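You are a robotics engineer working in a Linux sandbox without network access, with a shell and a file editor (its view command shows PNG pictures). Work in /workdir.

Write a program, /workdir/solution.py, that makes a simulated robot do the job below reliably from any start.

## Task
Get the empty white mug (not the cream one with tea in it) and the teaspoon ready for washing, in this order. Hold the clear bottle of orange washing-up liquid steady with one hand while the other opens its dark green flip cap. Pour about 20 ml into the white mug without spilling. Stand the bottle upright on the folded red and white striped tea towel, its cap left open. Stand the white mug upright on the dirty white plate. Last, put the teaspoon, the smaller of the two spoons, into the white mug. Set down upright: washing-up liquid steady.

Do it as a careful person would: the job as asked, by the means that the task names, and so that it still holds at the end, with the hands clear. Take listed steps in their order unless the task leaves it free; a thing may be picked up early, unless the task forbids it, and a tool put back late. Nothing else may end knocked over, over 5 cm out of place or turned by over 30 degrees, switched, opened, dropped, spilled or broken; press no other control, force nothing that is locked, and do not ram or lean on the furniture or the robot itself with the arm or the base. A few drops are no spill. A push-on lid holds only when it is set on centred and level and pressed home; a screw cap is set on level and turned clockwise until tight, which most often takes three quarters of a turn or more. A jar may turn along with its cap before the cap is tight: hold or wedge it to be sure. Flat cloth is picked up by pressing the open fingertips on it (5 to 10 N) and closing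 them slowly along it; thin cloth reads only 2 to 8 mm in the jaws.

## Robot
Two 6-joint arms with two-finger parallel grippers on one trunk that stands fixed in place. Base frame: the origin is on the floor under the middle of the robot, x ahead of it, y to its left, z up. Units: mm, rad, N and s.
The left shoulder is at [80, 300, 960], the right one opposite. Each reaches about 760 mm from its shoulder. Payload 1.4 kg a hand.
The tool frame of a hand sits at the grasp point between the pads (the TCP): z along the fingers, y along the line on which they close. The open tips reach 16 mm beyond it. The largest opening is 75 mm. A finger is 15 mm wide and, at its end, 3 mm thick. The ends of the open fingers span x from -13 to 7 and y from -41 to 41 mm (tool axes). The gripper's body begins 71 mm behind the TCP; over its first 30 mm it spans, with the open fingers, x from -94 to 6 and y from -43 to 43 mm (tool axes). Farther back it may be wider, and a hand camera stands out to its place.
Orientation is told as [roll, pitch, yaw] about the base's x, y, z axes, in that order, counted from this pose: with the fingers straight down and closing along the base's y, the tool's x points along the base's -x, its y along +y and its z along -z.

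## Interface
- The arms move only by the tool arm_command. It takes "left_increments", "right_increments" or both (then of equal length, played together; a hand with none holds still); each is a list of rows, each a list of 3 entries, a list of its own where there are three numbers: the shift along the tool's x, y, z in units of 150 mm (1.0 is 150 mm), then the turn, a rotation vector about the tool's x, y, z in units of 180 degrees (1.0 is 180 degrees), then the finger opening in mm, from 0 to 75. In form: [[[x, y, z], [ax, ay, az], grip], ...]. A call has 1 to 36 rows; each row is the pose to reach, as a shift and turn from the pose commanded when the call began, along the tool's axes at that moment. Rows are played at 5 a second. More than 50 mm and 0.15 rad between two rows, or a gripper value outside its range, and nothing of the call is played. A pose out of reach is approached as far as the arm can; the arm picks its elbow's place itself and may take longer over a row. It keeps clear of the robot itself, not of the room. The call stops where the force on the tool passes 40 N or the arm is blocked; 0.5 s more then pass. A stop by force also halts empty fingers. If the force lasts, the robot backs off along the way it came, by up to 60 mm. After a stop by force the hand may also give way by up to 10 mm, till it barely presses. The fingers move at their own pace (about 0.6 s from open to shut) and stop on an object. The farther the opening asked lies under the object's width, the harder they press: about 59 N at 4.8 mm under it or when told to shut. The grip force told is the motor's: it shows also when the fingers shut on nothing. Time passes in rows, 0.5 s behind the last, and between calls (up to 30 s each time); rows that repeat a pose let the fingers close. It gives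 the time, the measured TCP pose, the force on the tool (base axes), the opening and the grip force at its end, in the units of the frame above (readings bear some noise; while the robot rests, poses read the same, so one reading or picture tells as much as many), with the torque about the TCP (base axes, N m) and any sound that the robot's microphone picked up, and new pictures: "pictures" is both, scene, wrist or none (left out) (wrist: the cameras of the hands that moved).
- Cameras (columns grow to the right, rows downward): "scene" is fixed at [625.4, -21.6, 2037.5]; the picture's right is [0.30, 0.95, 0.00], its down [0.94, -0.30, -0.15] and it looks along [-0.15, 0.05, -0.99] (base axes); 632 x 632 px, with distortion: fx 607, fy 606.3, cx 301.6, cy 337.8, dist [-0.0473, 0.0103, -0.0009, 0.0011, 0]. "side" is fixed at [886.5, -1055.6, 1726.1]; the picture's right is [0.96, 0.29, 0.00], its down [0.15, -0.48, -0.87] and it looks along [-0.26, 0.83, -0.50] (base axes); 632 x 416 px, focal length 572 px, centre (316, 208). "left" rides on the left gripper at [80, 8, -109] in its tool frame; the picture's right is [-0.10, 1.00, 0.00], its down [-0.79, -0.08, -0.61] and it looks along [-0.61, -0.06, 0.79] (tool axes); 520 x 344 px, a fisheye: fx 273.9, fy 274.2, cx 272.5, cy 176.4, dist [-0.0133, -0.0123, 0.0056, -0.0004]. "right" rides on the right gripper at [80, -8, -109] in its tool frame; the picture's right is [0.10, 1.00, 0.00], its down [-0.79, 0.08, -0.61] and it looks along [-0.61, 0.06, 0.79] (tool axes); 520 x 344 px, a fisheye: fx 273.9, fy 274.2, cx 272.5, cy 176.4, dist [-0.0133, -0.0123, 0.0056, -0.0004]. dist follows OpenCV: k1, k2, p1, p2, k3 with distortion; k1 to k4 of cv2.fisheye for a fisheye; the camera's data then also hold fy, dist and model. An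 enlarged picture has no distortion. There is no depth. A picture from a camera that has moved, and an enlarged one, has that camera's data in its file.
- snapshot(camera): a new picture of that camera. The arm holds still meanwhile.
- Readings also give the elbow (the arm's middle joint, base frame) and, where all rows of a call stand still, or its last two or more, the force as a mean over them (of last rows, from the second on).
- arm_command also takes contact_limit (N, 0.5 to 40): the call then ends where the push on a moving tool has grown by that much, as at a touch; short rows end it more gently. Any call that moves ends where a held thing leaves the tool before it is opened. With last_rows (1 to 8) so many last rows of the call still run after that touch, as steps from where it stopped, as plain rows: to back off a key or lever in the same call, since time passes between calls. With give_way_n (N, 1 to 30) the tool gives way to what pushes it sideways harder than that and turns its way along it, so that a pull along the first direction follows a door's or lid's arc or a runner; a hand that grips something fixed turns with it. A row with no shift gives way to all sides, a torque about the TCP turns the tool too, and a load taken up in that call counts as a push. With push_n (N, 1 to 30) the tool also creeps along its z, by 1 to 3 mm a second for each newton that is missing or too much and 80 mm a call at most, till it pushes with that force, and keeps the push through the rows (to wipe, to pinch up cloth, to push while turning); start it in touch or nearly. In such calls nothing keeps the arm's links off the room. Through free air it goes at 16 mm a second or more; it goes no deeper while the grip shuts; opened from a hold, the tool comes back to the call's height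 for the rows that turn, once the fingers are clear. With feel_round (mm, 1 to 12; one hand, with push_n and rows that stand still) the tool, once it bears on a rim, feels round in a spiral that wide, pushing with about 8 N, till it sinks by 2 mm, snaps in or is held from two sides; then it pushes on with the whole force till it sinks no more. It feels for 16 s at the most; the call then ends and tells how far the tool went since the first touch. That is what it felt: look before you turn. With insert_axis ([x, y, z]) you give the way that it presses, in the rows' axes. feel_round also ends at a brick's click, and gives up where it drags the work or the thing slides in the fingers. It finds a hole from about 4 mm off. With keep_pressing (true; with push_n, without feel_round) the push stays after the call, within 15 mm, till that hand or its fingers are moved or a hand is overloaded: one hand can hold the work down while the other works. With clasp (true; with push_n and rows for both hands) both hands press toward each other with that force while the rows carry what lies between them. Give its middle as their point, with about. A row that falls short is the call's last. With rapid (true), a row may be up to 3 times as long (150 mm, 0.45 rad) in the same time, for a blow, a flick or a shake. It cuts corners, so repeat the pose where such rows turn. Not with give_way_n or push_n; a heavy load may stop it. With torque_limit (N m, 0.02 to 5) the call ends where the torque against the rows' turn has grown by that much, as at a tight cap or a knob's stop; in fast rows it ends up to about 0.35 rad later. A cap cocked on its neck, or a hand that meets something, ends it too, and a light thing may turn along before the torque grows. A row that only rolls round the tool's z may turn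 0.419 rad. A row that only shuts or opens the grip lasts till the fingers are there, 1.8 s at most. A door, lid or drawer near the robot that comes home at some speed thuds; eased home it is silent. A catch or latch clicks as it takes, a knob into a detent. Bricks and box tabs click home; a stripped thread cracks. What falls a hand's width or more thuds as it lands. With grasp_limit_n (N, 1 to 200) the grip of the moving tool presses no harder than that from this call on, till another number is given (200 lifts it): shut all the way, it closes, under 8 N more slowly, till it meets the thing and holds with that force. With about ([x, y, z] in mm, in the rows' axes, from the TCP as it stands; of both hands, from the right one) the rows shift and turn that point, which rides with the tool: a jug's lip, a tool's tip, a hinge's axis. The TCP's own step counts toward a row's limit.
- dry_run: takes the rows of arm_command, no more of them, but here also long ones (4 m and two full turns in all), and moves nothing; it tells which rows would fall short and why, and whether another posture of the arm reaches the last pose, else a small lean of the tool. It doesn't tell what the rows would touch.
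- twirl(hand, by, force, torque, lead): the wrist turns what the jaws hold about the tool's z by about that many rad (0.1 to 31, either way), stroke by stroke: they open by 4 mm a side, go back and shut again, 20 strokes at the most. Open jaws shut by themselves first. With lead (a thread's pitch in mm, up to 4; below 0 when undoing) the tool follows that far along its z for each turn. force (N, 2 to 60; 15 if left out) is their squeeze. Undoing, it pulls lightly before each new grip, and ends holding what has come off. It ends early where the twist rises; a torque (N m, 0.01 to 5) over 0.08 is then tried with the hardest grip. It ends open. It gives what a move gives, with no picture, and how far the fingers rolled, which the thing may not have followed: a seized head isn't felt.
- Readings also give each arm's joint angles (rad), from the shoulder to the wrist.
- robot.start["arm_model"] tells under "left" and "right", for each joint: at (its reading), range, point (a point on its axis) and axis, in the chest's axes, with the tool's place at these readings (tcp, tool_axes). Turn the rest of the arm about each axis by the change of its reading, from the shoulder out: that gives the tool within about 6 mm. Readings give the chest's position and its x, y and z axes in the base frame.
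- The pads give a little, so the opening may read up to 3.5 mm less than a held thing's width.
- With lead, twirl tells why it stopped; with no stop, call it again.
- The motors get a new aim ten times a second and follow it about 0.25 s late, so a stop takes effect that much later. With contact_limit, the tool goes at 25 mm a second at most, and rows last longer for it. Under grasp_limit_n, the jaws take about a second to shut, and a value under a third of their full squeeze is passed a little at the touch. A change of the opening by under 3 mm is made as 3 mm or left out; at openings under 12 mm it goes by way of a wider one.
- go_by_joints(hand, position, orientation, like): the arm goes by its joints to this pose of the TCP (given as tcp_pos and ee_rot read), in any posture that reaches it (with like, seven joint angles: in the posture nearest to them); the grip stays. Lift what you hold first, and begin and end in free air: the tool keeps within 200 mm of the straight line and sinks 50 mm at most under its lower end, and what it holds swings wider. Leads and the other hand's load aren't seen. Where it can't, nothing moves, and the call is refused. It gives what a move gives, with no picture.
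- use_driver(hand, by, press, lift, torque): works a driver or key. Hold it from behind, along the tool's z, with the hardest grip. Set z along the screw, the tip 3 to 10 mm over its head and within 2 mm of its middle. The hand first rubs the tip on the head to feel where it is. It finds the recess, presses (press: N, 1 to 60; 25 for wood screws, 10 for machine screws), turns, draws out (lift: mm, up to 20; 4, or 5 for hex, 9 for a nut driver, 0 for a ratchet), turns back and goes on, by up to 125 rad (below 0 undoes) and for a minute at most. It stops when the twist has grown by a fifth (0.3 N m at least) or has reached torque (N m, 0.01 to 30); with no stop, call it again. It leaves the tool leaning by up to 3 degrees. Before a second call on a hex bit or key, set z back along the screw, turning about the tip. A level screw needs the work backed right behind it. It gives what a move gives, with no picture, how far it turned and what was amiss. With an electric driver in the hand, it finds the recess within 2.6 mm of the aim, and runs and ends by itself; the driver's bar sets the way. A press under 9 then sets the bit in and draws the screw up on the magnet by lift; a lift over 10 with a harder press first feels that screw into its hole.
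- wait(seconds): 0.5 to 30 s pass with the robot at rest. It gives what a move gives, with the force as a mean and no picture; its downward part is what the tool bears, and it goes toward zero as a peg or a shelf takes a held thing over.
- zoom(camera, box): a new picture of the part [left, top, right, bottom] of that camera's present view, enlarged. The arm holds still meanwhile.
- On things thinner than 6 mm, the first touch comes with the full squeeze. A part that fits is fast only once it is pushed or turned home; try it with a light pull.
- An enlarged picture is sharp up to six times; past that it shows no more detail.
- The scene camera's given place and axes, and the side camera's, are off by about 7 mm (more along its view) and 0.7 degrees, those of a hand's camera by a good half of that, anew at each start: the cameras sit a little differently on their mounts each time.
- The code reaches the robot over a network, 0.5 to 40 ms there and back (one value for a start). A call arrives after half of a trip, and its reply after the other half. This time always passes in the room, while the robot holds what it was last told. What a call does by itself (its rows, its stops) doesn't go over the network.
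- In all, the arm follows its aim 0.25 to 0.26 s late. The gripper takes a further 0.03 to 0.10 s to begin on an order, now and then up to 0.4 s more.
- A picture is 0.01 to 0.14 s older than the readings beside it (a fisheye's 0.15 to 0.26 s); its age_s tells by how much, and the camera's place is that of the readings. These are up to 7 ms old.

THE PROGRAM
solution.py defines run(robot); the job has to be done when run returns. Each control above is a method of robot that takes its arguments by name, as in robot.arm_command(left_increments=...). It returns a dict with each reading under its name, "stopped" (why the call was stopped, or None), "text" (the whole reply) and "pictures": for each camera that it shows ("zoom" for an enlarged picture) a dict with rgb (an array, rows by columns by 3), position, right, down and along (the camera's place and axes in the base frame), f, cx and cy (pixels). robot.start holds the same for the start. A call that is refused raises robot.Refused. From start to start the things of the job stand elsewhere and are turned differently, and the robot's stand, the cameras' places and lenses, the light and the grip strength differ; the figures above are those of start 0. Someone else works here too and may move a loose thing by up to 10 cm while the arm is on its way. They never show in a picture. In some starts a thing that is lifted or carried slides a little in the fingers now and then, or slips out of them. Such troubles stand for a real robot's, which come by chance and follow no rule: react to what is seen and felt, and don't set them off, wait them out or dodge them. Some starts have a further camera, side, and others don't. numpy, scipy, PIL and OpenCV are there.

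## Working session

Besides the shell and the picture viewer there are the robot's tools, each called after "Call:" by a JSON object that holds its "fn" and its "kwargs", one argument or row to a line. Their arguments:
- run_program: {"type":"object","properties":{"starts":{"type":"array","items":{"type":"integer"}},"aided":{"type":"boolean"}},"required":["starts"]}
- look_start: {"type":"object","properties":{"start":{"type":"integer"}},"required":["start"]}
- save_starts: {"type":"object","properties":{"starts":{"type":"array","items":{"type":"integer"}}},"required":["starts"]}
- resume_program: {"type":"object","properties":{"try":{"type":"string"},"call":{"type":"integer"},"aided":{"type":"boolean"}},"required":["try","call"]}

Start 0 reads:
t: 0.0
left_tcp_pos: [305.7, 299.9, 884.8]
left_ee_rot: [0.005, -0.002, -0.007]
left_force: [0.8, 0.0, -0.1]
left_wrist_torque: [0.01, 0.05, -0.01]
left_opening: 74.9
left_gripper_force: 0.1
left_joint angles: [0.005, 0.138, 0.0, 2.065, 0.937, 1.576, -0.002]
left_elbow: [116.1, 300.1, 1221.9]
right_tcp_pos: [305.7, -301.5, 884.1]
right_ee_rot: [0.0, -0.002, 0.002]
right_force: [0.7, -0.6, 0.6]
right_wrist_torque: [0.01, -0.01, 0.02]
right_opening: 74.9
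right_gripper_force: 0.2
right_joint angles: [-0.005, 0.14, 0.0, 2.066, 0.934, 1.571, -0.007]
right_elbow: [116.9, -300.2, 1220.9]
chest position: [0.0, -0.1, 960.0]
chest axes: [[1.0, 0.0, 0.0], [0.0, 1.0, 0.0], [0.0, 0.0, 1.0]]
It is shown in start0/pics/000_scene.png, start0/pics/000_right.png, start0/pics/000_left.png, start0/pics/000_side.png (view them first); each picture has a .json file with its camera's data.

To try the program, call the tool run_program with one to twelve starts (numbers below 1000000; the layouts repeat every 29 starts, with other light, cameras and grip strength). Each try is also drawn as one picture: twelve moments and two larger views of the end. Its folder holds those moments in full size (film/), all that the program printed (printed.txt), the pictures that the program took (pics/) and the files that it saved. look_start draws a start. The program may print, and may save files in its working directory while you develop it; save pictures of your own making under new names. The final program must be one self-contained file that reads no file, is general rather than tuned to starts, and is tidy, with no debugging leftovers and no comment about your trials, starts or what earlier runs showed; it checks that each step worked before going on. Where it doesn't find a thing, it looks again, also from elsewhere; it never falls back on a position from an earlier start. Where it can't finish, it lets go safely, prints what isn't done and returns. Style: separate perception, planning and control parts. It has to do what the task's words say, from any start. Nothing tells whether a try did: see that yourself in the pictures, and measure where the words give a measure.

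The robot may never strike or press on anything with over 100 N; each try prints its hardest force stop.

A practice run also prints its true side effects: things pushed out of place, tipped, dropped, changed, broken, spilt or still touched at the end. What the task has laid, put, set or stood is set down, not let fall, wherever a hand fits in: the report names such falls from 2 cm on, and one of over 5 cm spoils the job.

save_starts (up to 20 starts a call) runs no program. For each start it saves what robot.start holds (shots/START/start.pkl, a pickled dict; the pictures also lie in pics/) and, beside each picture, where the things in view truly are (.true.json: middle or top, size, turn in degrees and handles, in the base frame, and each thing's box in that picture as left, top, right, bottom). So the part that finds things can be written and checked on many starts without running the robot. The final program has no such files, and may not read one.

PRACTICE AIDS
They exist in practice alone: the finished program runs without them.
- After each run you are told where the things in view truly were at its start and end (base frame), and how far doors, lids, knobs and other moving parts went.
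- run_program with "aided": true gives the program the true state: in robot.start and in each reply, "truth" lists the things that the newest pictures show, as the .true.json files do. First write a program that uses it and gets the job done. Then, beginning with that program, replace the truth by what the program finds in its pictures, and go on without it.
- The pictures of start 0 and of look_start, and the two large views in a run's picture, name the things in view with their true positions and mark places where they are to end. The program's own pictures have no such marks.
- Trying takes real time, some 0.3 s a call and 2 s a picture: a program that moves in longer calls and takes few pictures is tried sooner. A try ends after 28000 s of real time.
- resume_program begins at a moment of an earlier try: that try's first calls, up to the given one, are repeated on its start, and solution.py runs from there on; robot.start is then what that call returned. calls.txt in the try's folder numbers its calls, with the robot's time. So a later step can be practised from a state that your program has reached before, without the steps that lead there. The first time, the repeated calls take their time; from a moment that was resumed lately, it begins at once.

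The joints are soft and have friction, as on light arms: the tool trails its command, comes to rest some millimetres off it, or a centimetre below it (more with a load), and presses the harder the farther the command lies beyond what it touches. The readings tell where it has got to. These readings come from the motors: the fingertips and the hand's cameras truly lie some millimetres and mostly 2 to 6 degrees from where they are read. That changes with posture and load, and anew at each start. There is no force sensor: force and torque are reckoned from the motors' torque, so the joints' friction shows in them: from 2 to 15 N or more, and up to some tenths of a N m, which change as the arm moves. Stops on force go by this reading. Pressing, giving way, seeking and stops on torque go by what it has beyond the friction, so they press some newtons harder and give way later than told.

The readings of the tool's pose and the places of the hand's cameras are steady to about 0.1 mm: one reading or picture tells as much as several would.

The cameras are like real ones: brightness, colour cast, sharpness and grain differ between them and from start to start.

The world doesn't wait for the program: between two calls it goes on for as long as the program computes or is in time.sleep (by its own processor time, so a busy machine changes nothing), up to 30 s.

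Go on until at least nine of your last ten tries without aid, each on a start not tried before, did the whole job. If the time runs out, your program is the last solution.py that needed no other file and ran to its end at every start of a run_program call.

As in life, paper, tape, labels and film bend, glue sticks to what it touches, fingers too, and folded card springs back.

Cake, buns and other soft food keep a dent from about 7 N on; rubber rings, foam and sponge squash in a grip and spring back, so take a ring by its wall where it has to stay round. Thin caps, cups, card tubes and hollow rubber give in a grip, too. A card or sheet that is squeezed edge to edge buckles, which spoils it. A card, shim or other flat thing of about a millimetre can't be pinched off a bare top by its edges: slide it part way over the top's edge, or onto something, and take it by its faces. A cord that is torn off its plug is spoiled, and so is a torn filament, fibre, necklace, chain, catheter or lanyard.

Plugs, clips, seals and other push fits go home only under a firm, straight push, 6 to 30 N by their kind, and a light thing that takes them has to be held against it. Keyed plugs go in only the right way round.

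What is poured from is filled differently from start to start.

```bash
cd /workdir; ls -laR . | head -50; cat start0/pics/*.json; nproc; python3 -c "import cv2, scipy, numpy; print(cv2.__version__, scipy.__version__, numpy.__version__)"; pip list 2>/dev/null
```

```text
.:
total 16
drwxr-xr-x  4 agent agent 4096 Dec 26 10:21 .
drwxr-xr-x 22 root  root  4096 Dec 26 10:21 ..
drwxr-xr-x  2 agent agent 4096 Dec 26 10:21 pics
drwxr-xr-x  3 agent agent 4096 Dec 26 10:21 start0

./pics:
total 8
drwxr-xr-x 2 agent agent 4096 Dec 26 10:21 .
drwxr-xr-x 4 agent agent 4096 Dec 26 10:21 ..

./start0:
total 12
drwxr-xr-x 3 agent agent 4096 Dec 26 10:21 .
drwxr-xr-x 4 agent agent 4096 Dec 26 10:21 ..
drwxr-xr-x 2 agent agent 4096 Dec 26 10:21 pics

./start0/pics:
total 1356
drwxr-xr-x 2 agent agent   4096 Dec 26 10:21 .
drwxr-xr-x 3 agent agent   4096 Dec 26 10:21 ..
-rw-r--r-- 1 agent agent    274 Jan  1  1970 000_left.json
-rw-r--r-- 1 agent agent 245441 Jan  1  1970 000_left.png
-rw-r--r-- 1 agent agent    275 Jan  1  1970 000_right.json
-rw-r--r-- 1 agent agent 272531 Jan  1  1970 000_right.png
-rw-r--r-- 1 agent agent    273 Jan  1  1970 000_scene.json
-rw-r--r-- 1 agent agent 501551 Jan  1  1970 000_scene.png
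-rw-r--r-- 1 agent agent    196 Jan  1  1970 000_side.json
-rw-r--r-- 1 agent agent 337181 Jan  1  1970 000_side.png
{"position": [225.8, 308.0, 994.1], "right": [0.1057, 0.9944, 0.0061], "down": [0.7849, -0.0872, 0.6134], "along": [0.6106, -0.0601, -0.7897], "f": 273.9, "cx": 272.5, "cy": 176.4, "fy": 274.2, "dist": [-0.0133, -0.0123, 0.0056, -0.0004], "model": "fisheye", "age_s": 0.179}{"position": [225.6, -309.5, 992.8], "right": [-0.0989, 0.9951, -0.0007], "down": [0.7857, 0.0785, 0.6136], "along": [0.6106, 0.0602, -0.7897], "f": 273.9, "cx": 272.5, "cy": 176.4, "fy": 274.2, "dist": [-0.0133, -0.0123, 0.0056, -0.0004], "model": "fisheye", "age_s": 0.193}{"position": [625.4, -21.6, 2037.5], "right": [0.3007, 0.9537, 0.0], "down": [0.9422, -0.297, -0.1549], "along": [-0.1478, 0.0466, -0.9879], "f": 607.0, "cx": 301.6, "cy": 337.8, "fy": 606.3, "dist": [-0.0473, 0.0103, -0.0009, 0.0011, 0], "model": "radial", "age_s": 0.055}{"position": [886.5, -1055.6, 1726.1], "right": [0.9558, 0.2939, 0.0], "down": [0.1462, -0.4754, -0.8676], "along": [-0.255, 0.8292, -0.4973], "f": 571.5, "cx": 316.0, "cy": 208.0, "age_s": 0.046}2
4.12.0 1.16.1 2.3.5
```

View /workdir/start0/pics/000_scene.png

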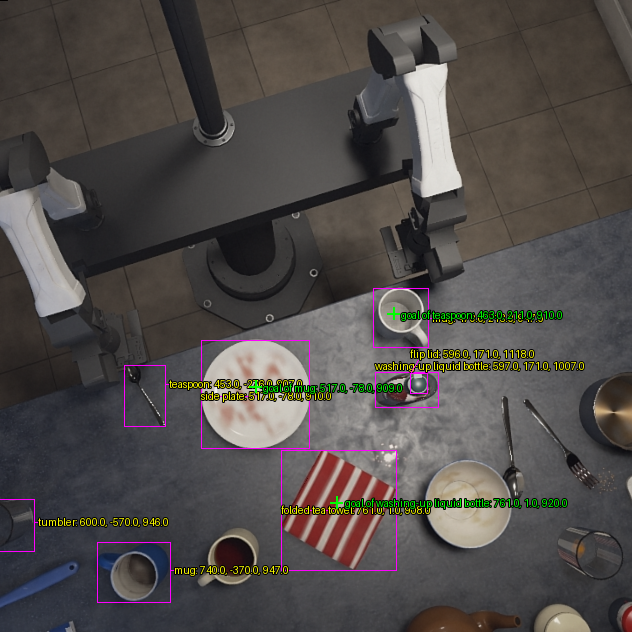

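View /workdir/start0/pics/000_side.png

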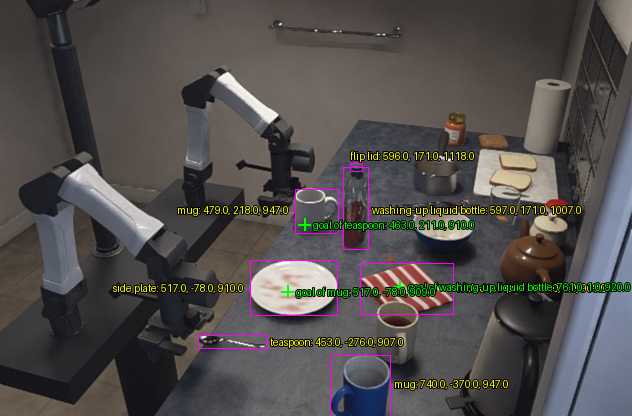

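View /workdir/start0/pics/000_left.png

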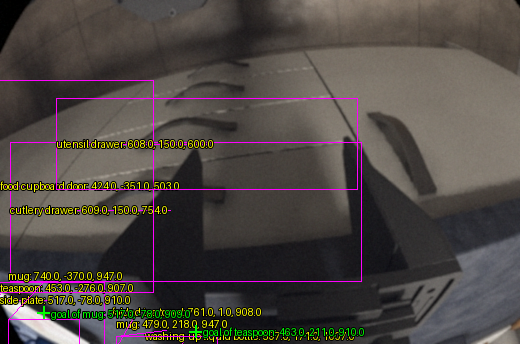

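View /workdir/start0/pics/000_right.png

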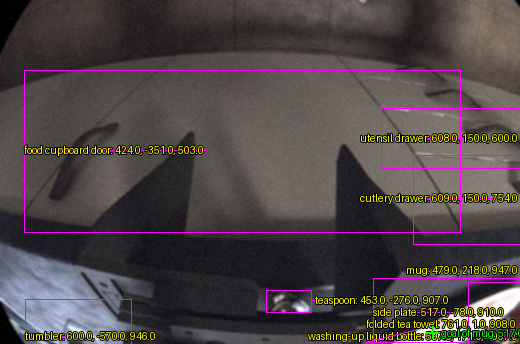

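Call:
{"fn": "save_starts", "kwargs": {
  "starts": [0,1,2,3,4,5,6,7,8,9,10,11,12,13,14,15,16,17,18,19]
}}

```text
shots/0: start.pkl, pics/000_scene.true.json, pics/000_right.true.json, pics/000_left.true.json, pics/000_side.true.json
shots/1: start.pkl, pics/000_scene.true.json, pics/000_right.true.json, pics/000_left.true.json, pics/000_side.true.json
shots/2: start.pkl, pics/000_scene.true.json, pics/000_right.true.json, pics/000_left.true.json, pics/000_side.true.json
shots/3: start.pkl, pics/000_scene.true.json, pics/000_right.true.json, pics/000_left.true.json, pics/000_side.true.json
shots/4: start.pkl, pics/000_scene.true.json, pics/000_right.true.json, pics/000_left.true.json, pics/000_side.true.json
shots/5: start.pkl, pics/000_scene.true.json, pics/000_right.true.json, pics/000_left.true.json, pics/000_side.true.json
shots/6: start.pkl, pics/000_scene.true.json, pics/000_right.true.json, pics/000_left.true.json, pics/000_side.true.json
shots/7: start.pkl, pics/000_scene.true.json, pics/000_right.true.json, pics/000_left.true.json, pics/000_side.true.json
shots/8: start.pkl, pics/000_scene.true.json, pics/000_right.true.json, pics/000_left.true.json, pics/000_side.true.json
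shots/9: start.pkl, pics/000_scene.true.json, pics/000_right.true.json, pics/000_left.true.json, pics/000_side.true.json
shots/10: start.pkl, pics/000_scene.true.json, pics/000_right.true.json, pics/000_left.true.json, pics/000_side.true.json
shots/11: start.pkl, pics/000_scene.true.json, pics/000_right.true.json, pics/000_left.true.json, pics/000_side.true.json
shots/12: start.pkl, pics/000_scene.true.json, pics/000_right.true.json, pics/000_left.true.json, pics/000_side.true.json
shots/13: start.pkl, pics/000_scene.true.json, pics/000_right.true.json, pics/000_left.true.json, pics/000_side.true.json
shots/14: start.pkl, pics/000_scene.true.json, pics/000_right.true.json, pics/000_left.true.json, pics/000_side.true.json
shots/15: start.pkl, pics/000_scene.true.json, pics/000_right.true.json, pics/000_left.true.json, pics/000_side.true.json
shots/16: start.pkl, pics/000_scene.true.json, pics/000_right.true.json, pics/000_left.true.json, pics/000_side.true.json
shots/17: start.pkl, pics/000_scene.true.json, pics/000_right.true.json, pics/000_left.true.json, pics/000_side.true.json
shots/18: start.pkl, pics/000_scene.true.json, pics/000_right.true.json, pics/000_left.true.json, pics/000_side.true.json
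shots/19: start.pkl, pics/000_scene.true.json, pics/000_right.true.json, pics/000_left.true.json, pics/000_side.true.json
```

```bash
cd /workdir; ls shots/0 shots/0/pics; cat shots/0/pics/000_scene.true.json; echo; cat shots/0/pics/000_side.true.json; echo; python3 -c "
import pickle
s=pickle.load(open('shots/0/start.pkl','rb'))
def show(d,i=0):
    for k,v in d.items():
        if isinstance(v,dict): print(' '*i,k); show(v,i+2)
        elif hasattr(v,'shape'): print(' '*i,k,v.shape)
        else: print(' '*i,k,v)
show(s)
"; free -g; python3 --version; python3 -c "import torch" ; python3 -c "import sklearn"; python3 -c "import matplotlib"; which gcc g++ cc
```

```text
shots/0:
pics
start.pkl

shots/0/pics:
000_left.json
000_left.png
000_left.true.json
000_right.json
000_right.png
000_right.true.json
000_scene.json
000_scene.png
000_scene.true.json
000_side.json
000_side.png
000_side.true.json
{"time_s": 0.0, "things": [{"name": "washing-up liquid bottle", "centre": [597.0, 171.0, 1007.0], "size": [82.0, 46.0, 214.0], "yaw": -101.0, "tilt": 0, "foot_top_z": [900.0, 1113.0], "box": [375, 372, 438, 407]}, {"name": "flip lid", "centre": [596.0, 171.0, 1118.0], "handles": [[582.0, 174.0, 1120.0]], "moves": "turns", "axis": [0.2, 0.98, 0.0], "pivot": [610.0, 168.0, 1114.0], "now": -0.0, "shut_open": [0.0, 150.0], "box": [410, 373, 427, 393]}, {"name": "mug", "centre": [479.0, 218.0, 947.0], "size": [116.0, 78.0, 95.0], "yaw": 23.0, "tilt": 0, "foot_top_z": [900.0, 995.0], "handles": [[529.0, 239.0, 955.0]], "box": [373, 288, 428, 347]}, {"name": "folded tea towel", "centre": [761.0, 1.0, 908.0], "size": [158.0, 164.0, 17.0], "yaw": 43.0, "tilt": 0, "foot_top_z": [899.0, 917.0], "box": [281, 450, 396, 570]}, {"name": "side plate", "centre": [517.0, -78.0, 910.0], "size": [200.0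, 197.0, 20.0], "yaw": 10.0, "tilt": 0, "foot_top_z": [900.0, 920.0], "box": [201, 340, 309, 448]}, {"name": "teaspoon", "centre": [453.0, -276.0, 907.0], "size": [140.0, 29.0, 14.0], "yaw": -167.0, "tilt": 0, "foot_top_z": [900.0, 914.0], "handles": [[472.0, -272.0, 907.0]], "box": [124, 365, 165, 426]}, {"name": "cutlery drawer", "centre": [609.0, 150.0, 754.0], "handles": [[386.0, 150.0, 775.0]], "moves": "slides", "axis": [-1.0, 0.0, 0.0], "now": 0.0, "shut_open": [0.0, 400.0]}, {"name": "tumbler", "centre": [600.0, -570.0, 946.0], "size": [80.0, 78.0, 92.0], "yaw": -90.0, "tilt": 0, "foot_top_z": [900.0, 992.0], "box": [-34, 499, 34, 551]}, {"name": "food cupboard door", "centre": [424.0, -351.0, 503.0], "handles": [[386.0, -555.0, 723.0]], "moves": "turns", "axis": [0.0, 0.0, -1.0], "pivot": [417.0, -104.0, 155.0], "now": 0.0, "shut_open": [0.0, 100.0]}, {"name": "utensil drawer", "centre": [608.0, 150.0, 600.0], "handles": [[386.0, 150.0, 621.0]], "moves": "slides", "axis": [-1.0, 0.0, 0.0], "now": 0.0, "shut_open": [0.0, 400.0]}, {"name": "mug", "centre": [740.0, -370.0, 947.0], "size": [116.0, 78.0, 95.0], "yaw": -125.0, "tilt": 0, "foot_top_z": [900.0, 995.0], "handles": [[709.0, -414.0, 955.0]], "box": [97, 542, 170, 602]}]}
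{"time_s": 0.0, "things": [{"name": "washing-up liquid bottle", "centre": [597.0, 171.0, 1007.0], "size": [82.0, 46.0, 214.0], "yaw": -101.0, "tilt": 0, "foot_top_z": [900.0, 1113.0], "box": [343, 167, 368, 249]}, {"name": "flip lid", "centre": [596.0, 171.0, 1118.0], "handles": [[582.0, 174.0, 1120.0]], "moves": "turns", "axis": [0.2, 0.98, 0.0], "pivot": [610.0, 168.0, 1114.0], "now": -0.0, "shut_open": [0.0, 150.0], "box": [350, 163, 362, 171]}, {"name": "mug", "centre": [479.0, 218.0, 947.0], "size": [116.0, 78.0, 95.0], "yaw": 23.0, "tilt": 0, "foot_top_z": [900.0, 995.0], "handles": [[529.0, 239.0, 955.0]], "box": [295, 189, 338, 233]}, {"name": "folded tea towel", "centre": [761.0, 1.0, 908.0], "size": [158.0, 164.0, 17.0], "yaw": 43.0, "tilt": 0, "foot_top_z": [899.0, 917.0], "box": [360, 263, 453, 314]}, {"name": "side plate", "centre": [517.0, -78.0, 910.0], "size": [200.0, 197.0, 20.0], "yaw": 10.0, "tilt": 0, "foot_top_z": [900.0, 920.0], "box": [250, 260, 337, 315]}, {"name": "teaspoon", "centre": [453.0, -276.0, 907.0], "size": [140.0, 29.0, 14.0], "yaw": -167.0, "tilt": 0, "foot_top_z": [900.0, 914.0], "handles": [[472.0, -272.0, 907.0]], "box": [198, 335, 266, 348]}, {"name": "cutlery drawer", "centre": [609.0, 150.0, 754.0], "handles": [[386.0, 150.0, 775.0]], "moves": "slides", "axis": [-1.0, 0.0, 0.0], "now": 0.0, "shut_open": [0.0, 400.0]}, {"name": "tumbler", "centre": [600.0, -570.0, 946.0], "size": [80.0, 78.0, 92.0], "yaw": -90.0, "tilt": 0, "foot_top_z": [900.0, 992.0]}, {"name": "food cupboard door", "centre": [424.0, -351.0, 503.0], "handles": [[386.0, -555.0, 723.0]], "moves": "turns", "axis": [0.0, 0.0, -1.0], "pivot": [417.0, -104.0, 155.0], "now": 0.0, "shut_open": [0.0, 100.0]}, {"name": "utensil drawer", "centre": [608.0, 150.0, 600.0], "handles":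 [[386.0, 150.0, 621.0]], "moves": "slides", "axis": [-1.0, 0.0, 0.0], "now": 0.0, "shut_open": [0.0, 400.0]}, {"name": "mug", "centre": [740.0, -370.0, 947.0], "size": [116.0, 78.0, 95.0], "yaw": -125.0, "tilt": 0, "foot_top_z": [900.0, 995.0], "handles": [[709.0, -414.0, 955.0]], "box": [330, 355, 390, 416]}]}
 stopped None
 text t: 0.0
left_tcp_pos: [305.7, 299.9, 884.8]
left_ee_rot: [0.005, -0.002, -0.007]
left_force: [0.8, 0.0, -0.1]
left_wrist_torque: [0.01, 0.05, -0.01]
left_opening: 74.9
left_gripper_force: 0.1
left_joint angles: [0.005, 0.138, 0.0, 2.065, 0.937, 1.576, -0.002]
left_elbow: [116.1, 300.1, 1221.9]
right_tcp_pos: [305.7, -301.5, 884.1]
right_ee_rot: [0.0, -0.002, 0.002]
right_force: [0.7, -0.6, 0.6]
right_wrist_torque: [0.01, -0.01, 0.02]
right_opening: 74.9
right_gripper_force: 0.2
right_joint angles: [-0.005, 0.14, 0.0, 2.066, 0.934, 1.571, -0.007]
right_elbow: [116.9, -300.2, 1220.9]
chest position: [0.0, -0.1, 960.0]
chest axes: [[1.0, 0.0, 0.0], [0.0, 1.0, 0.0], [0.0, 0.0, 1.0]]
 t 0.0
 left_tcp_pos [305.7, 299.9, 884.8]
 left_ee_rot [0.005, -0.002, -0.007]
 left_force [0.8, 0.0, -0.1]
 left_wrist_torque [0.01, 0.05, -0.01]
 left_opening 74.9
 left_gripper_force 0.1
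 left_joint angles [0.005, 0.138, 0.0, 2.065, 0.937, 1.576, -0.002]
 left_elbow [116.1, 300.1, 1221.9]
 right_tcp_pos [305.7, -301.5, 884.1]
 right_ee_rot [0.0, -0.002, 0.002]
 right_force [0.7, -0.6, 0.6]
 right_wrist_torque [0.01, -0.01, 0.02]
 right_opening 74.9
 right_gripper_force 0.2
 right_joint angles [-0.005, 0.14, 0.0, 2.066, 0.934, 1.571, -0.007]
 right_elbow [116.9, -300.2, 1220.9]
 chest position [0.0, -0.1, 960.0]
 chest axes [[1.0, 0.0, 0.0], [0.0, 1.0, 0.0], [0.0, 0.0, 1.0]]
 pictures
   scene
     position (3,)
     right (3,)
     down (3,)
     along (3,)
     f 607.0
     cx 301.6
     cy 337.8
     fy 606.3
     dist (5,)
     model radial
     age_s 0.055
     rgb (632, 632, 3)
   right
     position (3,)
     right (3,)
     down (3,)
     along (3,)
     f 273.9
     cx 272.5
     cy 176.4
     fy 274.2
     dist (4,)
     model fisheye
     age_s 0.193
     rgb (344, 520, 3)
   left
     position (3,)
     right (3,)
     down (3,)
     along (3,)
     f 273.9
     cx 272.5
     cy 176.4
     fy 274.2
     dist (4,)
     model fisheye
     age_s 0.179
     rgb (344, 520, 3)
   side
     position (3,)
     right (3,)
     down (3,)
     along (3,)
     f 571.5
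     cx 316.0
     cy 208.0
     age_s 0.046
     rgb (416, 632, 3)
 arm_model
   left
     at [0.00471, 0.13753, 0.0, 2.06542, 0.93689, 1.57656, -0.00262]
     range [[-2.58309, 3.01942], [-1.53589, 2.05949], [0.0, 0.0], [0.03491, 3.05433], [-1.53589, 1.53589], [0.03491, 3.10669], [-2.05949, 2.05949]]
     point [[60.0, 300.0, -40.9], [80.0, 299.9, 0.0], [80.0, 299.9, 0.0], [116.2, 299.7, 261.5], [349.3, 298.6, 165.1], [388.9, 298.5, 91.2], [349.5, 298.8, 55.8]]
     axis [[0.0, 0.0, -1.0], [0.0047, 1.0, 0.0], [0.0, 0.0, 0.0], [0.0047, 1.0, 0.0], [0.0047, 1.0, 0.0], [1.0, -0.0047, 0.0018], [-0.0018, -0.0057, 1.0]]
     slides [False, False, False, False, False, False, False]
     tcp [305.7, 299.9, -75.2]
     tool_axes [[-1.0, 0.0073, -0.0018], [0.0073, 1.0, 0.0057], [0.0018, 0.0057, -1.0]]
   right
     at [-0.00471, 0.1391, 0.0, 2.0663, 0.93462, 1.57132, -0.00663]
     range [[-2.58309, 3.01942], [-1.53589, 2.05949], [0.0, 0.0], [0.03491, 3.05433], [-1.53589, 1.53589], [0.03491, 3.10669], [-2.05949, 2.05949]]
     point [[60.0, -300.0, -40.9], [80.0, -300.1, 0.0], [80.0, -300.1, 0.0], [116.6, -300.2, 261.5], [349.5, -301.3, 164.5], [389.1, -301.5, 90.6], [349.6, -301.4, 55.2]]
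     axis [[0.0, 0.0, 1.0], [0.0047, 1.0, 0.0], [0.0, 0.0, 0.0], [0.0047, 1.0, 0.0], [0.0047, 1.0, 0.0], [-1.0, 0.0047, -0.0017], [0.0017, -0.0005, -1.0]]
     slides [False, False, False, False, False, False, False]
     tcp [305.8, -301.5, -75.9]
     tool_axes [[-1.0, -0.002, -0.0016], [-0.002, 1.0, -0.0006], [0.0017, -0.0005, -1.0]]
               total        used        free      shared  buff/cache   available
Mem:               3           0           3           0           0           3
Swap:              0           0           0
Python 3.13.15Traceback (most recent call last):
  File "<string>", line 1, in <module>
    import torch
ModuleNotFoundError: No module named 'torch'
Traceback (most recent call last):
  File "<string>", line 1, in <module>
    import sklearn
ModuleNotFoundError: No module named 'sklearn'
Traceback (most recent call last):
  File "<string>", line 1, in <module>
    import matplotlib
ModuleNotFoundError: No module named 'matplotlib'
which: no gcc in (/usr/local/sbin:/usr/local/bin:/usr/sbin:/usr/bin:/sbin:/bin)
which: no g++ in (/usr/local/sbin:/usr/local/bin:/usr/sbin:/usr/bin:/sbin:/bin)
which: no cc in (/usr/local/sbin:/usr/local/bin:/usr/sbin:/usr/bin:/sbin:/bin)
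```

```bash
cd /workdir; mkdir -p view; cat > sheet.py <<'E'
import pickle,cv2,numpy as np,sys,json
def load(i): return pickle.load(open(f'shots/{i}/start.pkl','rb'))
def sheet(ims,cols,name):
    h=max(i.shape[0] for i in ims); w=max(i.shape[1] for i in ims)
    rows=(len(ims)+cols-1)//cols
    S=np.zeros((rows*h,cols*w,3),np.uint8)
    for k,i in enumerate(ims):
        if i.ndim==2: i=np.dstack([i]*3)
        S[k//cols*h:k//cols*h+i.shape[0],k%cols*w:k%cols*w+i.shape[1]]=i
    cv2.imwrite(name,S[...,::-1])
def lab(im,t):
    im=np.ascontiguousarray(im).copy(); cv2.putText(im,str(t),(5,20),0,0.6,(255,255,0),2); return im
E
python3 -c "
from sheet import *
for b in range(4):
    sheet([lab(load(i)['pictures']['scene']['rgb'],i) for i in range(b*6,min(20,b*6+6))],3,f'view/s{b}.png')
for i in range(20):
    s=load(i); p=s['pictures']['scene']
    print(i,list(s['pictures']),p['position'],p['along'].round(2),p['f'],p['rgb'].shape,s['chest position'],s['left_tcp_pos'],s['right_tcp_pos'])
    for t in json.load(open(f'shots/{i}/pics/000_scene.true.json'))['things']:
        if 'drawer' in t['name'] or 'door' in t['name']: continue
        print('    ',t['name'],t['centre'],t.get('size'),t.get('yaw'),t.get('handles'),t.get('pivot',''),t.get('foot_top_z',''))
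"
```

```text
0 ['scene', 'right', 'left', 'side'] [ 625.4  -21.6 2037.5] [-0.15  0.05 -0.99] 607.0 (632, 632, 3) [0.0, -0.1, 960.0] [305.7, 299.9, 884.8] [305.7, -301.5, 884.1]
     washing-up liquid bottle [597.0, 171.0, 1007.0] [82.0, 46.0, 214.0] -101.0 None  [900.0, 1113.0]
     flip lid [596.0, 171.0, 1118.0] None None [[582.0, 174.0, 1120.0]] [610.0, 168.0, 1114.0] 
     mug [479.0, 218.0, 947.0] [116.0, 78.0, 95.0] 23.0 [[529.0, 239.0, 955.0]]  [900.0, 995.0]
     folded tea towel [761.0, 1.0, 908.0] [158.0, 164.0, 17.0] 43.0 None  [899.0, 917.0]
     side plate [517.0, -78.0, 910.0] [200.0, 197.0, 20.0] 10.0 None  [900.0, 920.0]
     teaspoon [453.0, -276.0, 907.0] [140.0, 29.0, 14.0] -167.0 [[472.0, -272.0, 907.0]]  [900.0, 914.0]
     tumbler [600.0, -570.0, 946.0] [80.0, 78.0, 92.0] -90.0 None  [900.0, 992.0]
     mug [740.0, -370.0, 947.0] [116.0, 78.0, 95.0] -125.0 [[709.0, -414.0, 955.0]]  [900.0, 995.0]
1 ['scene', 'right', 'left', 'side'] [ 391.3  102.4 2068.2] [ 0.13  0.   -0.99] 677.6 (632, 632, 3) [-0.0, 0.0, 960.0] [305.6, 300.0, 884.2] [302.7, -302.1, 884.2]
     washing-up liquid bottle [552.0, 100.0, 1007.0] [82.0, 46.0, 214.0] 33.0 None  [900.0, 1113.0]
     flip lid [553.0, 99.0, 1118.0] None None [[560.0, 87.0, 1120.0]] [545.0, 111.0, 1114.0] 
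     mug [584.0, 368.0, 947.0] [116.0, 78.0, 95.0] 82.0 [[591.0, 421.0, 955.0]]  [900.0, 995.0]
     folded tea towel [723.0, -13.0, 908.0] [158.0, 164.0, 17.0] -165.0 None  [899.0, 917.0]
     side plate [500.0, -108.0, 910.0] [200.0, 197.0, 20.0] 88.0 None  [900.0, 920.0]
     teaspoon [582.0, -306.0, 907.0] [140.0, 29.0, 14.0] -173.0 [[601.0, -304.0, 907.0]]  [900.0, 914.0]
     tumbler [600.0, -570.0, 946.0] [80.0, 78.0, 92.0] -90.0 None  [900.0, 992.0]
2 ['scene', 'right', 'left', 'side'] [ 380.8  -14.2 2011.2] [ 0.13  0.07 -0.99] 725.3 (632, 632, 3) [0.0, -0.1, 960.1] [306.8, 299.6, 885.0] [305.4, -298.6, 884.1]
     washing-up liquid bottle [455.0, 171.0, 1007.0] [82.0, 46.0, 214.0] 75.0 None  [900.0, 1113.0]
     flip lid [456.0, 171.0, 1118.0] None None [[470.0, 167.0, 1120.0]] [442.0, 174.0, 1114.0] 
     mug [612.0, 261.0, 947.0] [116.0, 78.0, 95.0] 20.0 [[662.0, 280.0, 955.0]]  [900.0, 995.0]
     folded tea towel [720.0, 70.0, 908.0] [158.0, 164.0, 17.0] -90.0 None  [899.0, 917.0]
     side plate [530.0, -70.0, 910.0] [200.0, 197.0, 20.0] -90.0 None  [900.0, 920.0]
     teaspoon [550.0, -269.0, 907.0] [140.0, 29.0, 14.0] 155.0 [[568.0, -277.0, 907.0]]  [900.0, 914.0]
     tumbler [600.0, -520.0, 946.0] [80.0, 78.0, 92.0] -90.0 None  [900.0, 992.0]
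     mug [740.0, -320.0, 947.0] [116.0, 78.0, 95.0] -125.0 [[709.0, -364.0, 955.0]]  [900.0, 995.0]
3 ['scene', 'right', 'left', 'side'] [ 622.7   -5.8 2060.1] [-0.14  0.11 -0.98] 622.0 (632, 632, 3) [0.1, 0.2, 960.1] [303.3, 299.9, 887.3] [306.4, -299.0, 884.2]
     washing-up liquid bottle [468.0, 137.0, 1007.0] [82.0, 46.0, 214.0] 148.0 None  [900.0, 1113.0]
     flip lid [469.0, 138.0, 1118.0] None None [[476.0, 150.0, 1120.0]] [461.0, 126.0, 1114.0] 
     mug [460.0, 298.0, 947.0] [116.0, 78.0, 95.0] -115.0 [[438.0, 249.0, 955.0]]  [900.0, 995.0]
     folded tea towel [785.0, 105.0, 908.0] [158.0, 164.0, 17.0] -155.0 None  [899.0, 917.0]
     side plate [561.0, -38.0, 910.0] [200.0, 197.0, 20.0] -2.0 None  [900.0, 920.0]
     teaspoon [537.0, -188.0, 907.0] [140.0, 29.0, 14.0] -11.0 [[518.0, -184.0, 907.0]]  [900.0, 914.0]
     tumbler [600.0, -470.0, 946.0] [80.0, 78.0, 92.0] -90.0 None  [900.0, 992.0]
     mug [740.0, -270.0, 947.0] [116.0, 78.0, 95.0] -125.0 [[709.0, -314.0, 955.0]]  [900.0, 995.0]
4 ['scene', 'right', 'left', 'side'] [ 506.3  363.3 1998.8] [-0.01 -0.27 -0.96] 706.9 (632, 632, 3) [0.1, -0.1, 960.2] [305.9, 299.8, 884.7] [307.1, -302.2, 884.5]
     washing-up liquid bottle [531.0, 158.0, 1007.0] [82.0, 46.0, 214.0] 2.0 None  [900.0, 1113.0]
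     flip lid [531.0, 157.0, 1118.0] None None [[532.0, 143.0, 1120.0]] [530.0, 171.0, 1114.0] 
     mug [545.0, 373.0, 947.0] [116.0, 78.0, 95.0] -22.0 [[594.0, 353.0, 955.0]]  [900.0, 995.0]
     folded tea towel [763.0, 23.0, 908.0] [158.0, 164.0, 17.0] 99.0 None  [899.0, 917.0]
     side plate [497.0, -109.0, 910.0] [200.0, 197.0, 20.0] 167.0 None  [900.0, 920.0]
     teaspoon [476.0, -344.0, 907.0] [140.0, 29.0, 14.0] 144.0 [[492.0, -355.0, 907.0]]  [900.0, 914.0]
     tumbler [600.0, -570.0, 946.0] [80.0, 78.0, 92.0] -90.0 None  [900.0, 992.0]
     mug [740.0, -370.0, 947.0] [116.0, 78.0, 95.0] -125.0 [[709.0, -414.0, 955.0]]  [900.0, 995.0]
5 ['scene', 'right', 'left', 'side'] [ 375.9    4.7 2045.2] [ 0.15  0.02 -0.99] 600.8 (632, 632, 3) [0.0, -0.0, 959.8] [307.0, 302.4, 886.3] [303.5, -302.4, 884.7]
     washing-up liquid bottle [555.0, 126.0, 1007.0] [82.0, 46.0, 214.0] 39.0 None  [900.0, 1113.0]
     flip lid [556.0, 125.0, 1118.0] None None [[564.0, 114.0, 1120.0]] [547.0, 137.0, 1114.0] 
     mug [548.0, 338.0, 947.0] [116.0, 78.0, 95.0] 152.0 [[501.0, 363.0, 955.0]]  [900.0, 995.0]
     folded tea towel [738.0, 23.0, 908.0] [158.0, 164.0, 17.0] 120.0 None  [899.0, 917.0]
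     side plate [485.0, -186.0, 910.0] [200.0, 197.0, 20.0] 89.0 None  [900.0, 920.0]
     teaspoon [564.0, -403.0, 907.0] [140.0, 29.0, 14.0] 14.0 [[545.0, -408.0, 907.0]]  [900.0, 914.0]
     tumbler [600.0, -570.0, 946.0] [80.0, 78.0, 92.0] -90.0 None  [900.0, 992.0]
     mug [740.0, -370.0, 947.0] [116.0, 78.0, 95.0] -125.0 [[709.0, -414.0, 955.0]]  [900.0, 995.0]
6 ['scene', 'right', 'left', 'side'] [ 268.7 -297.9 2005.1] [ 0.19  0.28 -0.94] 684.9 (632, 632, 3) [-0.2, 0.0, 960.0] [305.0, 300.1, 884.5] [303.0, -300.6, 884.5]
     washing-up liquid bottle [481.0, 16.0, 1007.0] [82.0, 46.0, 214.0] -10.0 None  [900.0, 1113.0]
     flip lid [481.0, 15.0, 1118.0] None None [[478.0, 1.0, 1120.0]] [483.0, 29.0, 1114.0] 
     mug [514.0, 175.0, 947.0] [116.0, 78.0, 95.0] 33.0 [[559.0, 204.0, 955.0]]  [900.0, 995.0]
     folded tea towel [749.0, -61.0, 908.0] [158.0, 164.0, 17.0] 126.0 None  [899.0, 917.0]
     side plate [468.0, -175.0, 910.0] [200.0, 197.0, 20.0] 6.0 None  [900.0, 920.0]
     teaspoon [492.0, -377.0, 907.0] [140.0, 29.0, 14.0] -160.0 [[510.0, -370.0, 907.0]]  [900.0, 914.0]
     tumbler [550.0, -620.0, 946.0] [80.0, 78.0, 92.0] -90.0 None  [900.0, 992.0]
     mug [690.0, -420.0, 947.0] [116.0, 78.0, 95.0] -125.0 [[659.0, -464.0, 955.0]]  [900.0, 995.0]
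     mug [730.0, -260.0, 947.0] [116.0, 78.0, 95.0] -70.0 [[748.0, -310.0, 955.0]]  [900.0, 995.0]
     spoon [705.0, 285.0, 909.0] [189.0, 39.0, 18.0] -16.0 [[680.0, 292.0, 908.0]]  [900.0, 918.0]
     fork [725.0, 375.0, 911.0] [195.0, 25.0, 22.0] 18.0 [[699.0, 367.0, 907.0]]  [900.0, 922.0]
7 ['scene', 'right', 'left', 'side'] [ 764.3  266.8 2017.2] [-0.29 -0.17 -0.94] 712.8 (632, 632, 3) [-0.1, 0.1, 960.1] [299.4, 245.9, 885.2] [307.3, -302.9, 884.4]
     washing-up liquid bottle [470.0, 174.0, 1007.0] [82.0, 46.0, 214.0] -61.0 None  [900.0, 1113.0]
     flip lid [469.0, 173.0, 1118.0] None None [[457.0, 167.0, 1120.0]] [482.0, 181.0, 1114.0] 
     mug [437.0, 323.0, 947.0] [116.0, 78.0, 95.0] 106.0 [[423.0, 375.0, 955.0]]  [900.0, 995.0]
     folded tea towel [780.0, 116.0, 908.0] [158.0, 164.0, 17.0] 69.0 None  [899.0, 917.0]
     side plate [530.0, -20.0, 910.0] [200.0, 197.0, 20.0] -90.0 None  [900.0, 920.0]
     teaspoon [497.0, -281.0, 907.0] [140.0, 29.0, 14.0] -3.0 [[478.0, -280.0, 907.0]]  [900.0, 914.0]
     tumbler [600.0, -470.0, 946.0] [80.0, 78.0, 92.0] -90.0 None  [900.0, 992.0]
     mug [740.0, -270.0, 947.0] [116.0, 78.0, 95.0] -125.0 [[709.0, -314.0, 955.0]]  [900.0, 995.0]
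8 ['scene', 'right', 'left', 'side'] [ 417.9  329.  2050.4] [-0.01 -0.19 -0.98] 666.0 (632, 632, 3) [-0.1, 0.0, 960.1] [307.0, 302.5, 887.6] [308.6, -300.2, 886.2]
     washing-up liquid bottle [440.0, 146.0, 1007.0] [82.0, 46.0, 214.0] -30.0 None  [900.0, 1113.0]
     flip lid [439.0, 145.0, 1118.0] None None [[433.0, 133.0, 1120.0]] [447.0, 158.0, 1114.0] 
     mug [463.0, 447.0, 947.0] [116.0, 78.0, 95.0] 102.0 [[452.0, 500.0, 955.0]]  [900.0, 995.0]
     folded tea towel [683.0, 62.0, 908.0] [158.0, 164.0, 17.0] -134.0 None  [899.0, 917.0]
     side plate [446.0, -65.0, 910.0] [200.0, 197.0, 20.0] -178.0 None  [900.0, 920.0]
     teaspoon [501.0, -285.0, 907.0] [140.0, 29.0, 14.0] 23.0 [[483.0, -293.0, 907.0]]  [900.0, 914.0]
     tumbler [550.0, -520.0, 946.0] [80.0, 78.0, 92.0] -90.0 None  [900.0, 992.0]
     mug [690.0, -320.0, 947.0] [116.0, 78.0, 95.0] -125.0 [[659.0, -364.0, 955.0]]  [900.0, 995.0]
     spoon [705.0, 385.0, 909.0] [189.0, 39.0, 18.0] -16.0 [[680.0, 392.0, 908.0]]  [900.0, 918.0]
     mug [730.0, -160.0, 947.0] [116.0, 78.0, 95.0] -70.0 [[748.0, -210.0, 955.0]]  [900.0, 995.0]
9 ['scene', 'right', 'left', 'side'] [ 324.5  257.9 2012.9] [ 0.16 -0.13 -0.98] 751.8 (632, 632, 3) [0.1, -0.1, 960.0] [398.2, 301.8, 885.2] [399.5, -300.4, 887.6]
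     washing-up liquid bottle [500.0, 98.0, 1007.0] [82.0, 46.0, 214.0] 26.0 None  [900.0, 1113.0]
     flip lid [501.0, 97.0, 1118.0] None None [[507.0, 85.0, 1120.0]] [494.0, 110.0, 1114.0] 
     mug [531.0, 391.0, 947.0] [116.0, 78.0, 95.0] 112.0 [[511.0, 440.0, 955.0]]  [900.0, 995.0]
     folded tea towel [770.0, 70.0, 908.0] [158.0, 164.0, 17.0] -90.0 None  [899.0, 917.0]
     side plate [580.0, -70.0, 910.0] [200.0, 197.0, 20.0] -90.0 None  [900.0, 920.0]
     teaspoon [502.0, -249.0, 907.0] [140.0, 29.0, 14.0] 150.0 [[519.0, -259.0, 907.0]]  [900.0, 914.0]
     tumbler [650.0, -520.0, 946.0] [80.0, 78.0, 92.0] -90.0 None  [900.0, 992.0]
     mug [790.0, -320.0, 947.0] [116.0, 78.0, 95.0] -125.0 [[759.0, -364.0, 955.0]]  [900.0, 995.0]
     spoon [805.0, 385.0, 909.0] [189.0, 39.0, 18.0] -16.0 [[780.0, 392.0, 908.0]]  [900.0, 918.0]
10 ['scene', 'right', 'left', 'side'] [ 496.   303.1 2027.2] [-0.04 -0.25 -0.97] 690.0 (632, 632, 3) [0.1, 0.1, 960.0] [295.1, 376.1, 884.7] [306.4, -301.9, 884.1]
     washing-up liquid bottle [471.0, 130.0, 1007.0] [82.0, 46.0, 214.0] -16.0 None  [900.0, 1113.0]
     flip lid [471.0, 129.0, 1118.0] None None [[467.0, 116.0, 1120.0]] [475.0, 143.0, 1114.0] 
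     mug [444.0, 273.0, 947.0] [116.0, 78.0, 95.0] -169.0 [[392.0, 263.0, 955.0]]  [900.0, 995.0]
     folded tea towel [748.0, 14.0, 908.0] [158.0, 164.0, 17.0] 171.0 None  [899.0, 917.0]
     side plate [491.0, -114.0, 910.0] [200.0, 197.0, 20.0] -68.0 None  [900.0, 920.0]
     teaspoon [509.0, -305.0, 907.0] [140.0, 29.0, 14.0] 161.0 [[527.0, -311.0, 907.0]]  [900.0, 914.0]
     tumbler [600.0, -570.0, 946.0] [80.0, 78.0, 92.0] -90.0 None  [900.0, 992.0]
     mug [740.0, -370.0, 947.0] [116.0, 78.0, 95.0] -125.0 [[709.0, -414.0, 955.0]]  [900.0, 995.0]
11 ['scene', 'right', 'left', 'side'] [ 619.6  319.1 1991.7] [-0.12 -0.28 -0.95] 676.5 (632, 632, 3) [0.1, -0.0, 960.0] [305.6, 300.2, 884.8] [395.2, -297.7, 884.5]
     washing-up liquid bottle [483.0, 64.0, 1007.0] [82.0, 46.0, 214.0] 35.0 None  [900.0, 1113.0]
     flip lid [484.0, 63.0, 1118.0] None None [[492.0, 52.0, 1120.0]] [475.0, 75.0, 1114.0] 
     mug [545.0, 234.0, 947.0] [116.0, 78.0, 95.0] 25.0 [[594.0, 257.0, 955.0]]  [900.0, 995.0]
     folded tea towel [770.0, -30.0, 908.0] [158.0, 164.0, 17.0] -90.0 None  [899.0, 917.0]
     side plate [580.0, -170.0, 910.0] [200.0, 197.0, 20.0] -90.0 None  [900.0, 920.0]
     teaspoon [637.0, -349.0, 907.0] [140.0, 29.0, 14.0] -158.0 [[655.0, -342.0, 907.0]]  [900.0, 914.0]
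     tumbler [650.0, -620.0, 946.0] [80.0, 78.0, 92.0] -90.0 None  [900.0, 992.0]
     mug [790.0, -420.0, 947.0] [116.0, 78.0, 95.0] -125.0 [[759.0, -464.0, 955.0]]  [900.0, 995.0]
     mug [830.0, -260.0, 947.0] [116.0, 78.0, 95.0] -70.0 [[848.0, -310.0, 955.0]]  [900.0, 995.0]
12 ['scene', 'right', 'left', 'side'] [ 742.6  311.5 1968.3] [-0.24 -0.26 -0.93] 679.7 (632, 632, 3) [-0.0, 0.1, 960.1] [397.8, 299.8, 886.2] [397.8, -300.2, 884.9]
     washing-up liquid bottle [494.0, 99.0, 1007.0] [82.0, 46.0, 214.0] 15.0 None  [900.0, 1113.0]
     flip lid [494.0, 98.0, 1118.0] None None [[498.0, 85.0, 1120.0]] [491.0, 112.0, 1114.0] 
     mug [622.0, 328.0, 947.0] [116.0, 78.0, 95.0] -149.0 [[576.0, 300.0, 955.0]]  [900.0, 995.0]
     folded tea towel [770.0, -30.0, 908.0] [158.0, 164.0, 17.0] -90.0 None  [899.0, 917.0]
     side plate [580.0, -170.0, 910.0] [200.0, 197.0, 20.0] -90.0 None  [900.0, 920.0]
     teaspoon [618.0, -335.0, 907.0] [140.0, 29.0, 14.0] 165.0 [[637.0, -340.0, 907.0]]  [900.0, 914.0]
     tumbler [650.0, -620.0, 946.0] [80.0, 78.0, 92.0] -90.0 None  [900.0, 992.0]
     mug [790.0, -420.0, 947.0] [116.0, 78.0, 95.0] -125.0 [[759.0, -464.0, 955.0]]  [900.0, 995.0]
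     mug [830.0, -260.0, 947.0] [116.0, 78.0, 95.0] -70.0 [[848.0, -310.0, 955.0]]  [900.0, 995.0]
     spoon [805.0, 285.0, 909.0] [189.0, 39.0, 18.0] -16.0 [[780.0, 292.0, 908.0]]  [900.0, 918.0]
13 ['scene', 'right', 'left', 'side'] [ 582.3 -227.3 2057. ] [-0.09  0.19 -0.98] 596.4 (632, 632, 3) [-0.0, 0.0, 960.1] [306.2, 300.4, 884.8] [303.2, -299.8, 884.7]
     washing-up liquid bottle [472.0, 160.0, 1007.0] [82.0, 46.0, 214.0] 71.0 None  [900.0, 1113.0]
     flip lid [473.0, 160.0, 1118.0] None None [[486.0, 155.0, 1120.0]] [459.0, 164.0, 1114.0] 
     mug [577.0, 282.0, 947.0] [116.0, 78.0, 95.0] -168.0 [[525.0, 271.0, 955.0]]  [900.0, 995.0]
     folded tea towel [745.0, 8.0, 908.0] [158.0, 164.0, 17.0] 165.0 None  [899.0, 917.0]
     side plate [530.0, -120.0, 910.0] [200.0, 197.0, 20.0] -90.0 None  [900.0, 920.0]
     teaspoon [533.0, -391.0, 907.0] [140.0, 29.0, 14.0] 87.0 [[532.0, -410.0, 907.0]]  [900.0, 914.0]
     tumbler [600.0, -570.0, 946.0] [80.0, 78.0, 92.0] -90.0 None  [900.0, 992.0]
14 ['scene', 'right', 'left', 'side'] [ 365.2 -169.1 2029.3] [ 0.12  0.22 -0.97] 583.2 (632, 632, 3) [-0.1, 0.0, 960.1] [305.7, 298.9, 883.6] [305.2, -300.1, 884.0]
     washing-up liquid bottle [520.0, -44.0, 1007.0] [82.0, 46.0, 214.0] -134.0 None  [900.0, 1113.0]
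     flip lid [519.0, -43.0, 1118.0] None None [[509.0, -34.0, 1120.0]] [530.0, -53.0, 1114.0] 
     mug [485.0, 294.0, 947.0] [116.0, 78.0, 95.0] -163.0 [[434.0, 278.0, 955.0]]  [900.0, 995.0]
     folded tea towel [777.0, -106.0, 908.0] [158.0, 164.0, 17.0] -33.0 None  [899.0, 917.0]
     side plate [530.0, -220.0, 910.0] [200.0, 197.0, 20.0] -90.0 None  [900.0, 920.0]
     teaspoon [467.0, -366.0, 907.0] [140.0, 29.0, 14.0] 173.0 [[486.0, -368.0, 907.0]]  [900.0, 914.0]
15 ['scene', 'right', 'left', 'side'] [ 307.9 -316.2 2009.8] [ 0.15  0.32 -0.93] 681.1 (632, 632, 3) [0.1, 0.0, 960.1] [306.7, 302.4, 884.9] [305.9, -300.1, 884.4]
     washing-up liquid bottle [541.0, 88.0, 1007.0] [82.0, 46.0, 214.0] -1.0 None  [900.0, 1113.0]
     flip lid [541.0, 87.0, 1118.0] None None [[541.0, 73.0, 1120.0]] [541.0, 101.0, 1114.0] 
     mug [482.0, 236.0, 947.0] [116.0, 78.0, 95.0] 34.0 [[526.0, 266.0, 955.0]]  [900.0, 995.0]
     folded tea towel [788.0, 59.0, 908.0] [158.0, 164.0, 17.0] -140.0 None  [899.0, 917.0]
     side plate [530.0, -70.0, 910.0] [200.0, 197.0, 20.0] -90.0 None  [900.0, 920.0]
     teaspoon [559.0, -358.0, 907.0] [140.0, 29.0, 14.0] 149.0 [[576.0, -368.0, 907.0]]  [900.0, 914.0]
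     tumbler [600.0, -520.0, 946.0] [80.0, 78.0, 92.0] -90.0 None  [900.0, 992.0]
     mug [740.0, -320.0, 947.0] [116.0, 78.0, 95.0] -125.0 [[709.0, -364.0, 955.0]]  [900.0, 995.0]
16 ['scene', 'right', 'left', 'side'] [ 591.   -27.1 2056.1] [-0.13  0.1  -0.99] 575.6 (632, 632, 3) [0.1, -0.0, 959.9] [308.1, 302.1, 885.1] [306.4, -300.3, 884.6]
     washing-up liquid bottle [453.0, 53.0, 1007.0] [82.0, 46.0, 214.0] -107.0 None  [900.0, 1113.0]
     flip lid [452.0, 53.0, 1118.0] None None [[439.0, 57.0, 1120.0]] [466.0, 49.0, 1114.0] 
     mug [495.0, 346.0, 947.0] [116.0, 78.0, 95.0] 25.0 [[544.0, 368.0, 955.0]]  [900.0, 995.0]
     folded tea towel [753.0, -2.0, 908.0] [158.0, 164.0, 17.0] -33.0 None  [899.0, 917.0]
     side plate [530.0, -120.0, 910.0] [200.0, 197.0, 20.0] -90.0 None  [900.0, 920.0]
     teaspoon [598.0, -341.0, 907.0] [140.0, 29.0, 14.0] 68.0 [[591.0, -359.0, 907.0]]  [900.0, 914.0]
     tumbler [600.0, -570.0, 946.0] [80.0, 78.0, 92.0] -90.0 None  [900.0, 992.0]
     mug [740.0, -370.0, 947.0] [116.0, 78.0, 95.0] -125.0 [[709.0, -414.0, 955.0]]  [900.0, 995.0]
17 ['scene', 'right', 'left', 'side'] [ 776.4 -180.1 2073.6] [-0.28  0.12 -0.95] 592.4 (632, 632, 3) [-0.3, -0.0, 960.1] [308.4, 297.1, 885.8] [307.7, -300.3, 884.7]
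     washing-up liquid bottle [486.0, 53.0, 1007.0] [82.0, 46.0, 214.0] 41.0 None  [900.0, 1113.0]
     flip lid [487.0, 52.0, 1118.0] None None [[496.0, 42.0, 1120.0]] [477.0, 63.0, 1114.0] 
     mug [497.0, 259.0, 947.0] [116.0, 78.0, 95.0] -37.0 [[540.0, 227.0, 955.0]]  [900.0, 995.0]
     folded tea towel [755.0, -103.0, 908.0] [158.0, 164.0, 17.0] -38.0 None  [899.0, 917.0]
     side plate [480.0, -183.0, 910.0] [200.0, 197.0, 20.0] 85.0 None  [900.0, 920.0]
     teaspoon [573.0, -458.0, 907.0] [140.0, 29.0, 14.0] 99.0 [[576.0, -477.0, 907.0]]  [900.0, 914.0]
18 ['scene', 'right', 'left', 'side'] [ 271.9 -309.9 2247. ] [ 0.12  0.04 -0.99] 631.9 (632, 632, 3) [0.1, 0.0, 960.1] [399.0, 300.8, 886.3] [298.4, -244.4, 884.2]
     washing-up liquid bottle [528.0, -388.0, 1007.0] [82.0, 46.0, 214.0] -11.0 None  [900.0, 1113.0]
     flip lid [528.0, -389.0, 1118.0] None None [[525.0, -403.0, 1120.0]] [531.0, -375.0, 1114.0] 
     mug [689.0, -148.0, 947.0] [116.0, 78.0, 95.0] 85.0 [[694.0, -94.0, 955.0]]  [900.0, 995.0]
     folded tea towel [585.0, -614.0, 908.0] [158.0, 164.0, 17.0] -51.0 None  [899.0, 917.0]
     side plate [269.0, -577.0, 910.0] [200.0, 197.0, 20.0] 140.0 None  [900.0, 920.0]
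     teaspoon [119.0, -643.0, 907.0] [140.0, 29.0, 14.0] -54.0 [[107.0, -628.0, 907.0]]  [900.0, 914.0]
19 ['scene', 'right', 'left', 'side'] [ 251.3  150.1 2012.7] [ 0.24 -0.04 -0.97] 562.5 (632, 632, 3) [0.1, -0.1, 959.9] [302.6, 299.9, 891.0] [306.0, -298.8, 884.3]
     washing-up liquid bottle [560.0, 196.0, 1007.0] [82.0, 46.0, 214.0] 38.0 None  [900.0, 1113.0]
     flip lid [561.0, 195.0, 1118.0] None None [[569.0, 184.0, 1120.0]] [552.0, 207.0, 1114.0] 
     mug [503.0, 405.0, 947.0] [116.0, 78.0, 95.0] 166.0 [[451.0, 418.0, 955.0]]  [900.0, 995.0]
     folded tea towel [764.0, 24.0, 908.0] [158.0, 164.0, 17.0] -99.0 None  [899.0, 917.0]
     side plate [497.0, -120.0, 910.0] [200.0, 197.0, 20.0] -119.0 None  [900.0, 920.0]
     teaspoon [549.0, -367.0, 907.0] [140.0, 29.0, 14.0] -84.0 [[547.0, -348.0, 907.0]]  [900.0, 914.0]
     tumbler [600.0, -570.0, 946.0] [80.0, 78.0, 92.0] -90.0 None  [900.0, 992.0]
     mug [740.0, -370.0, 947.0] [116.0, 78.0, 95.0] -125.0 [[709.0, -414.0, 955.0]]  [900.0, 995.0]
```

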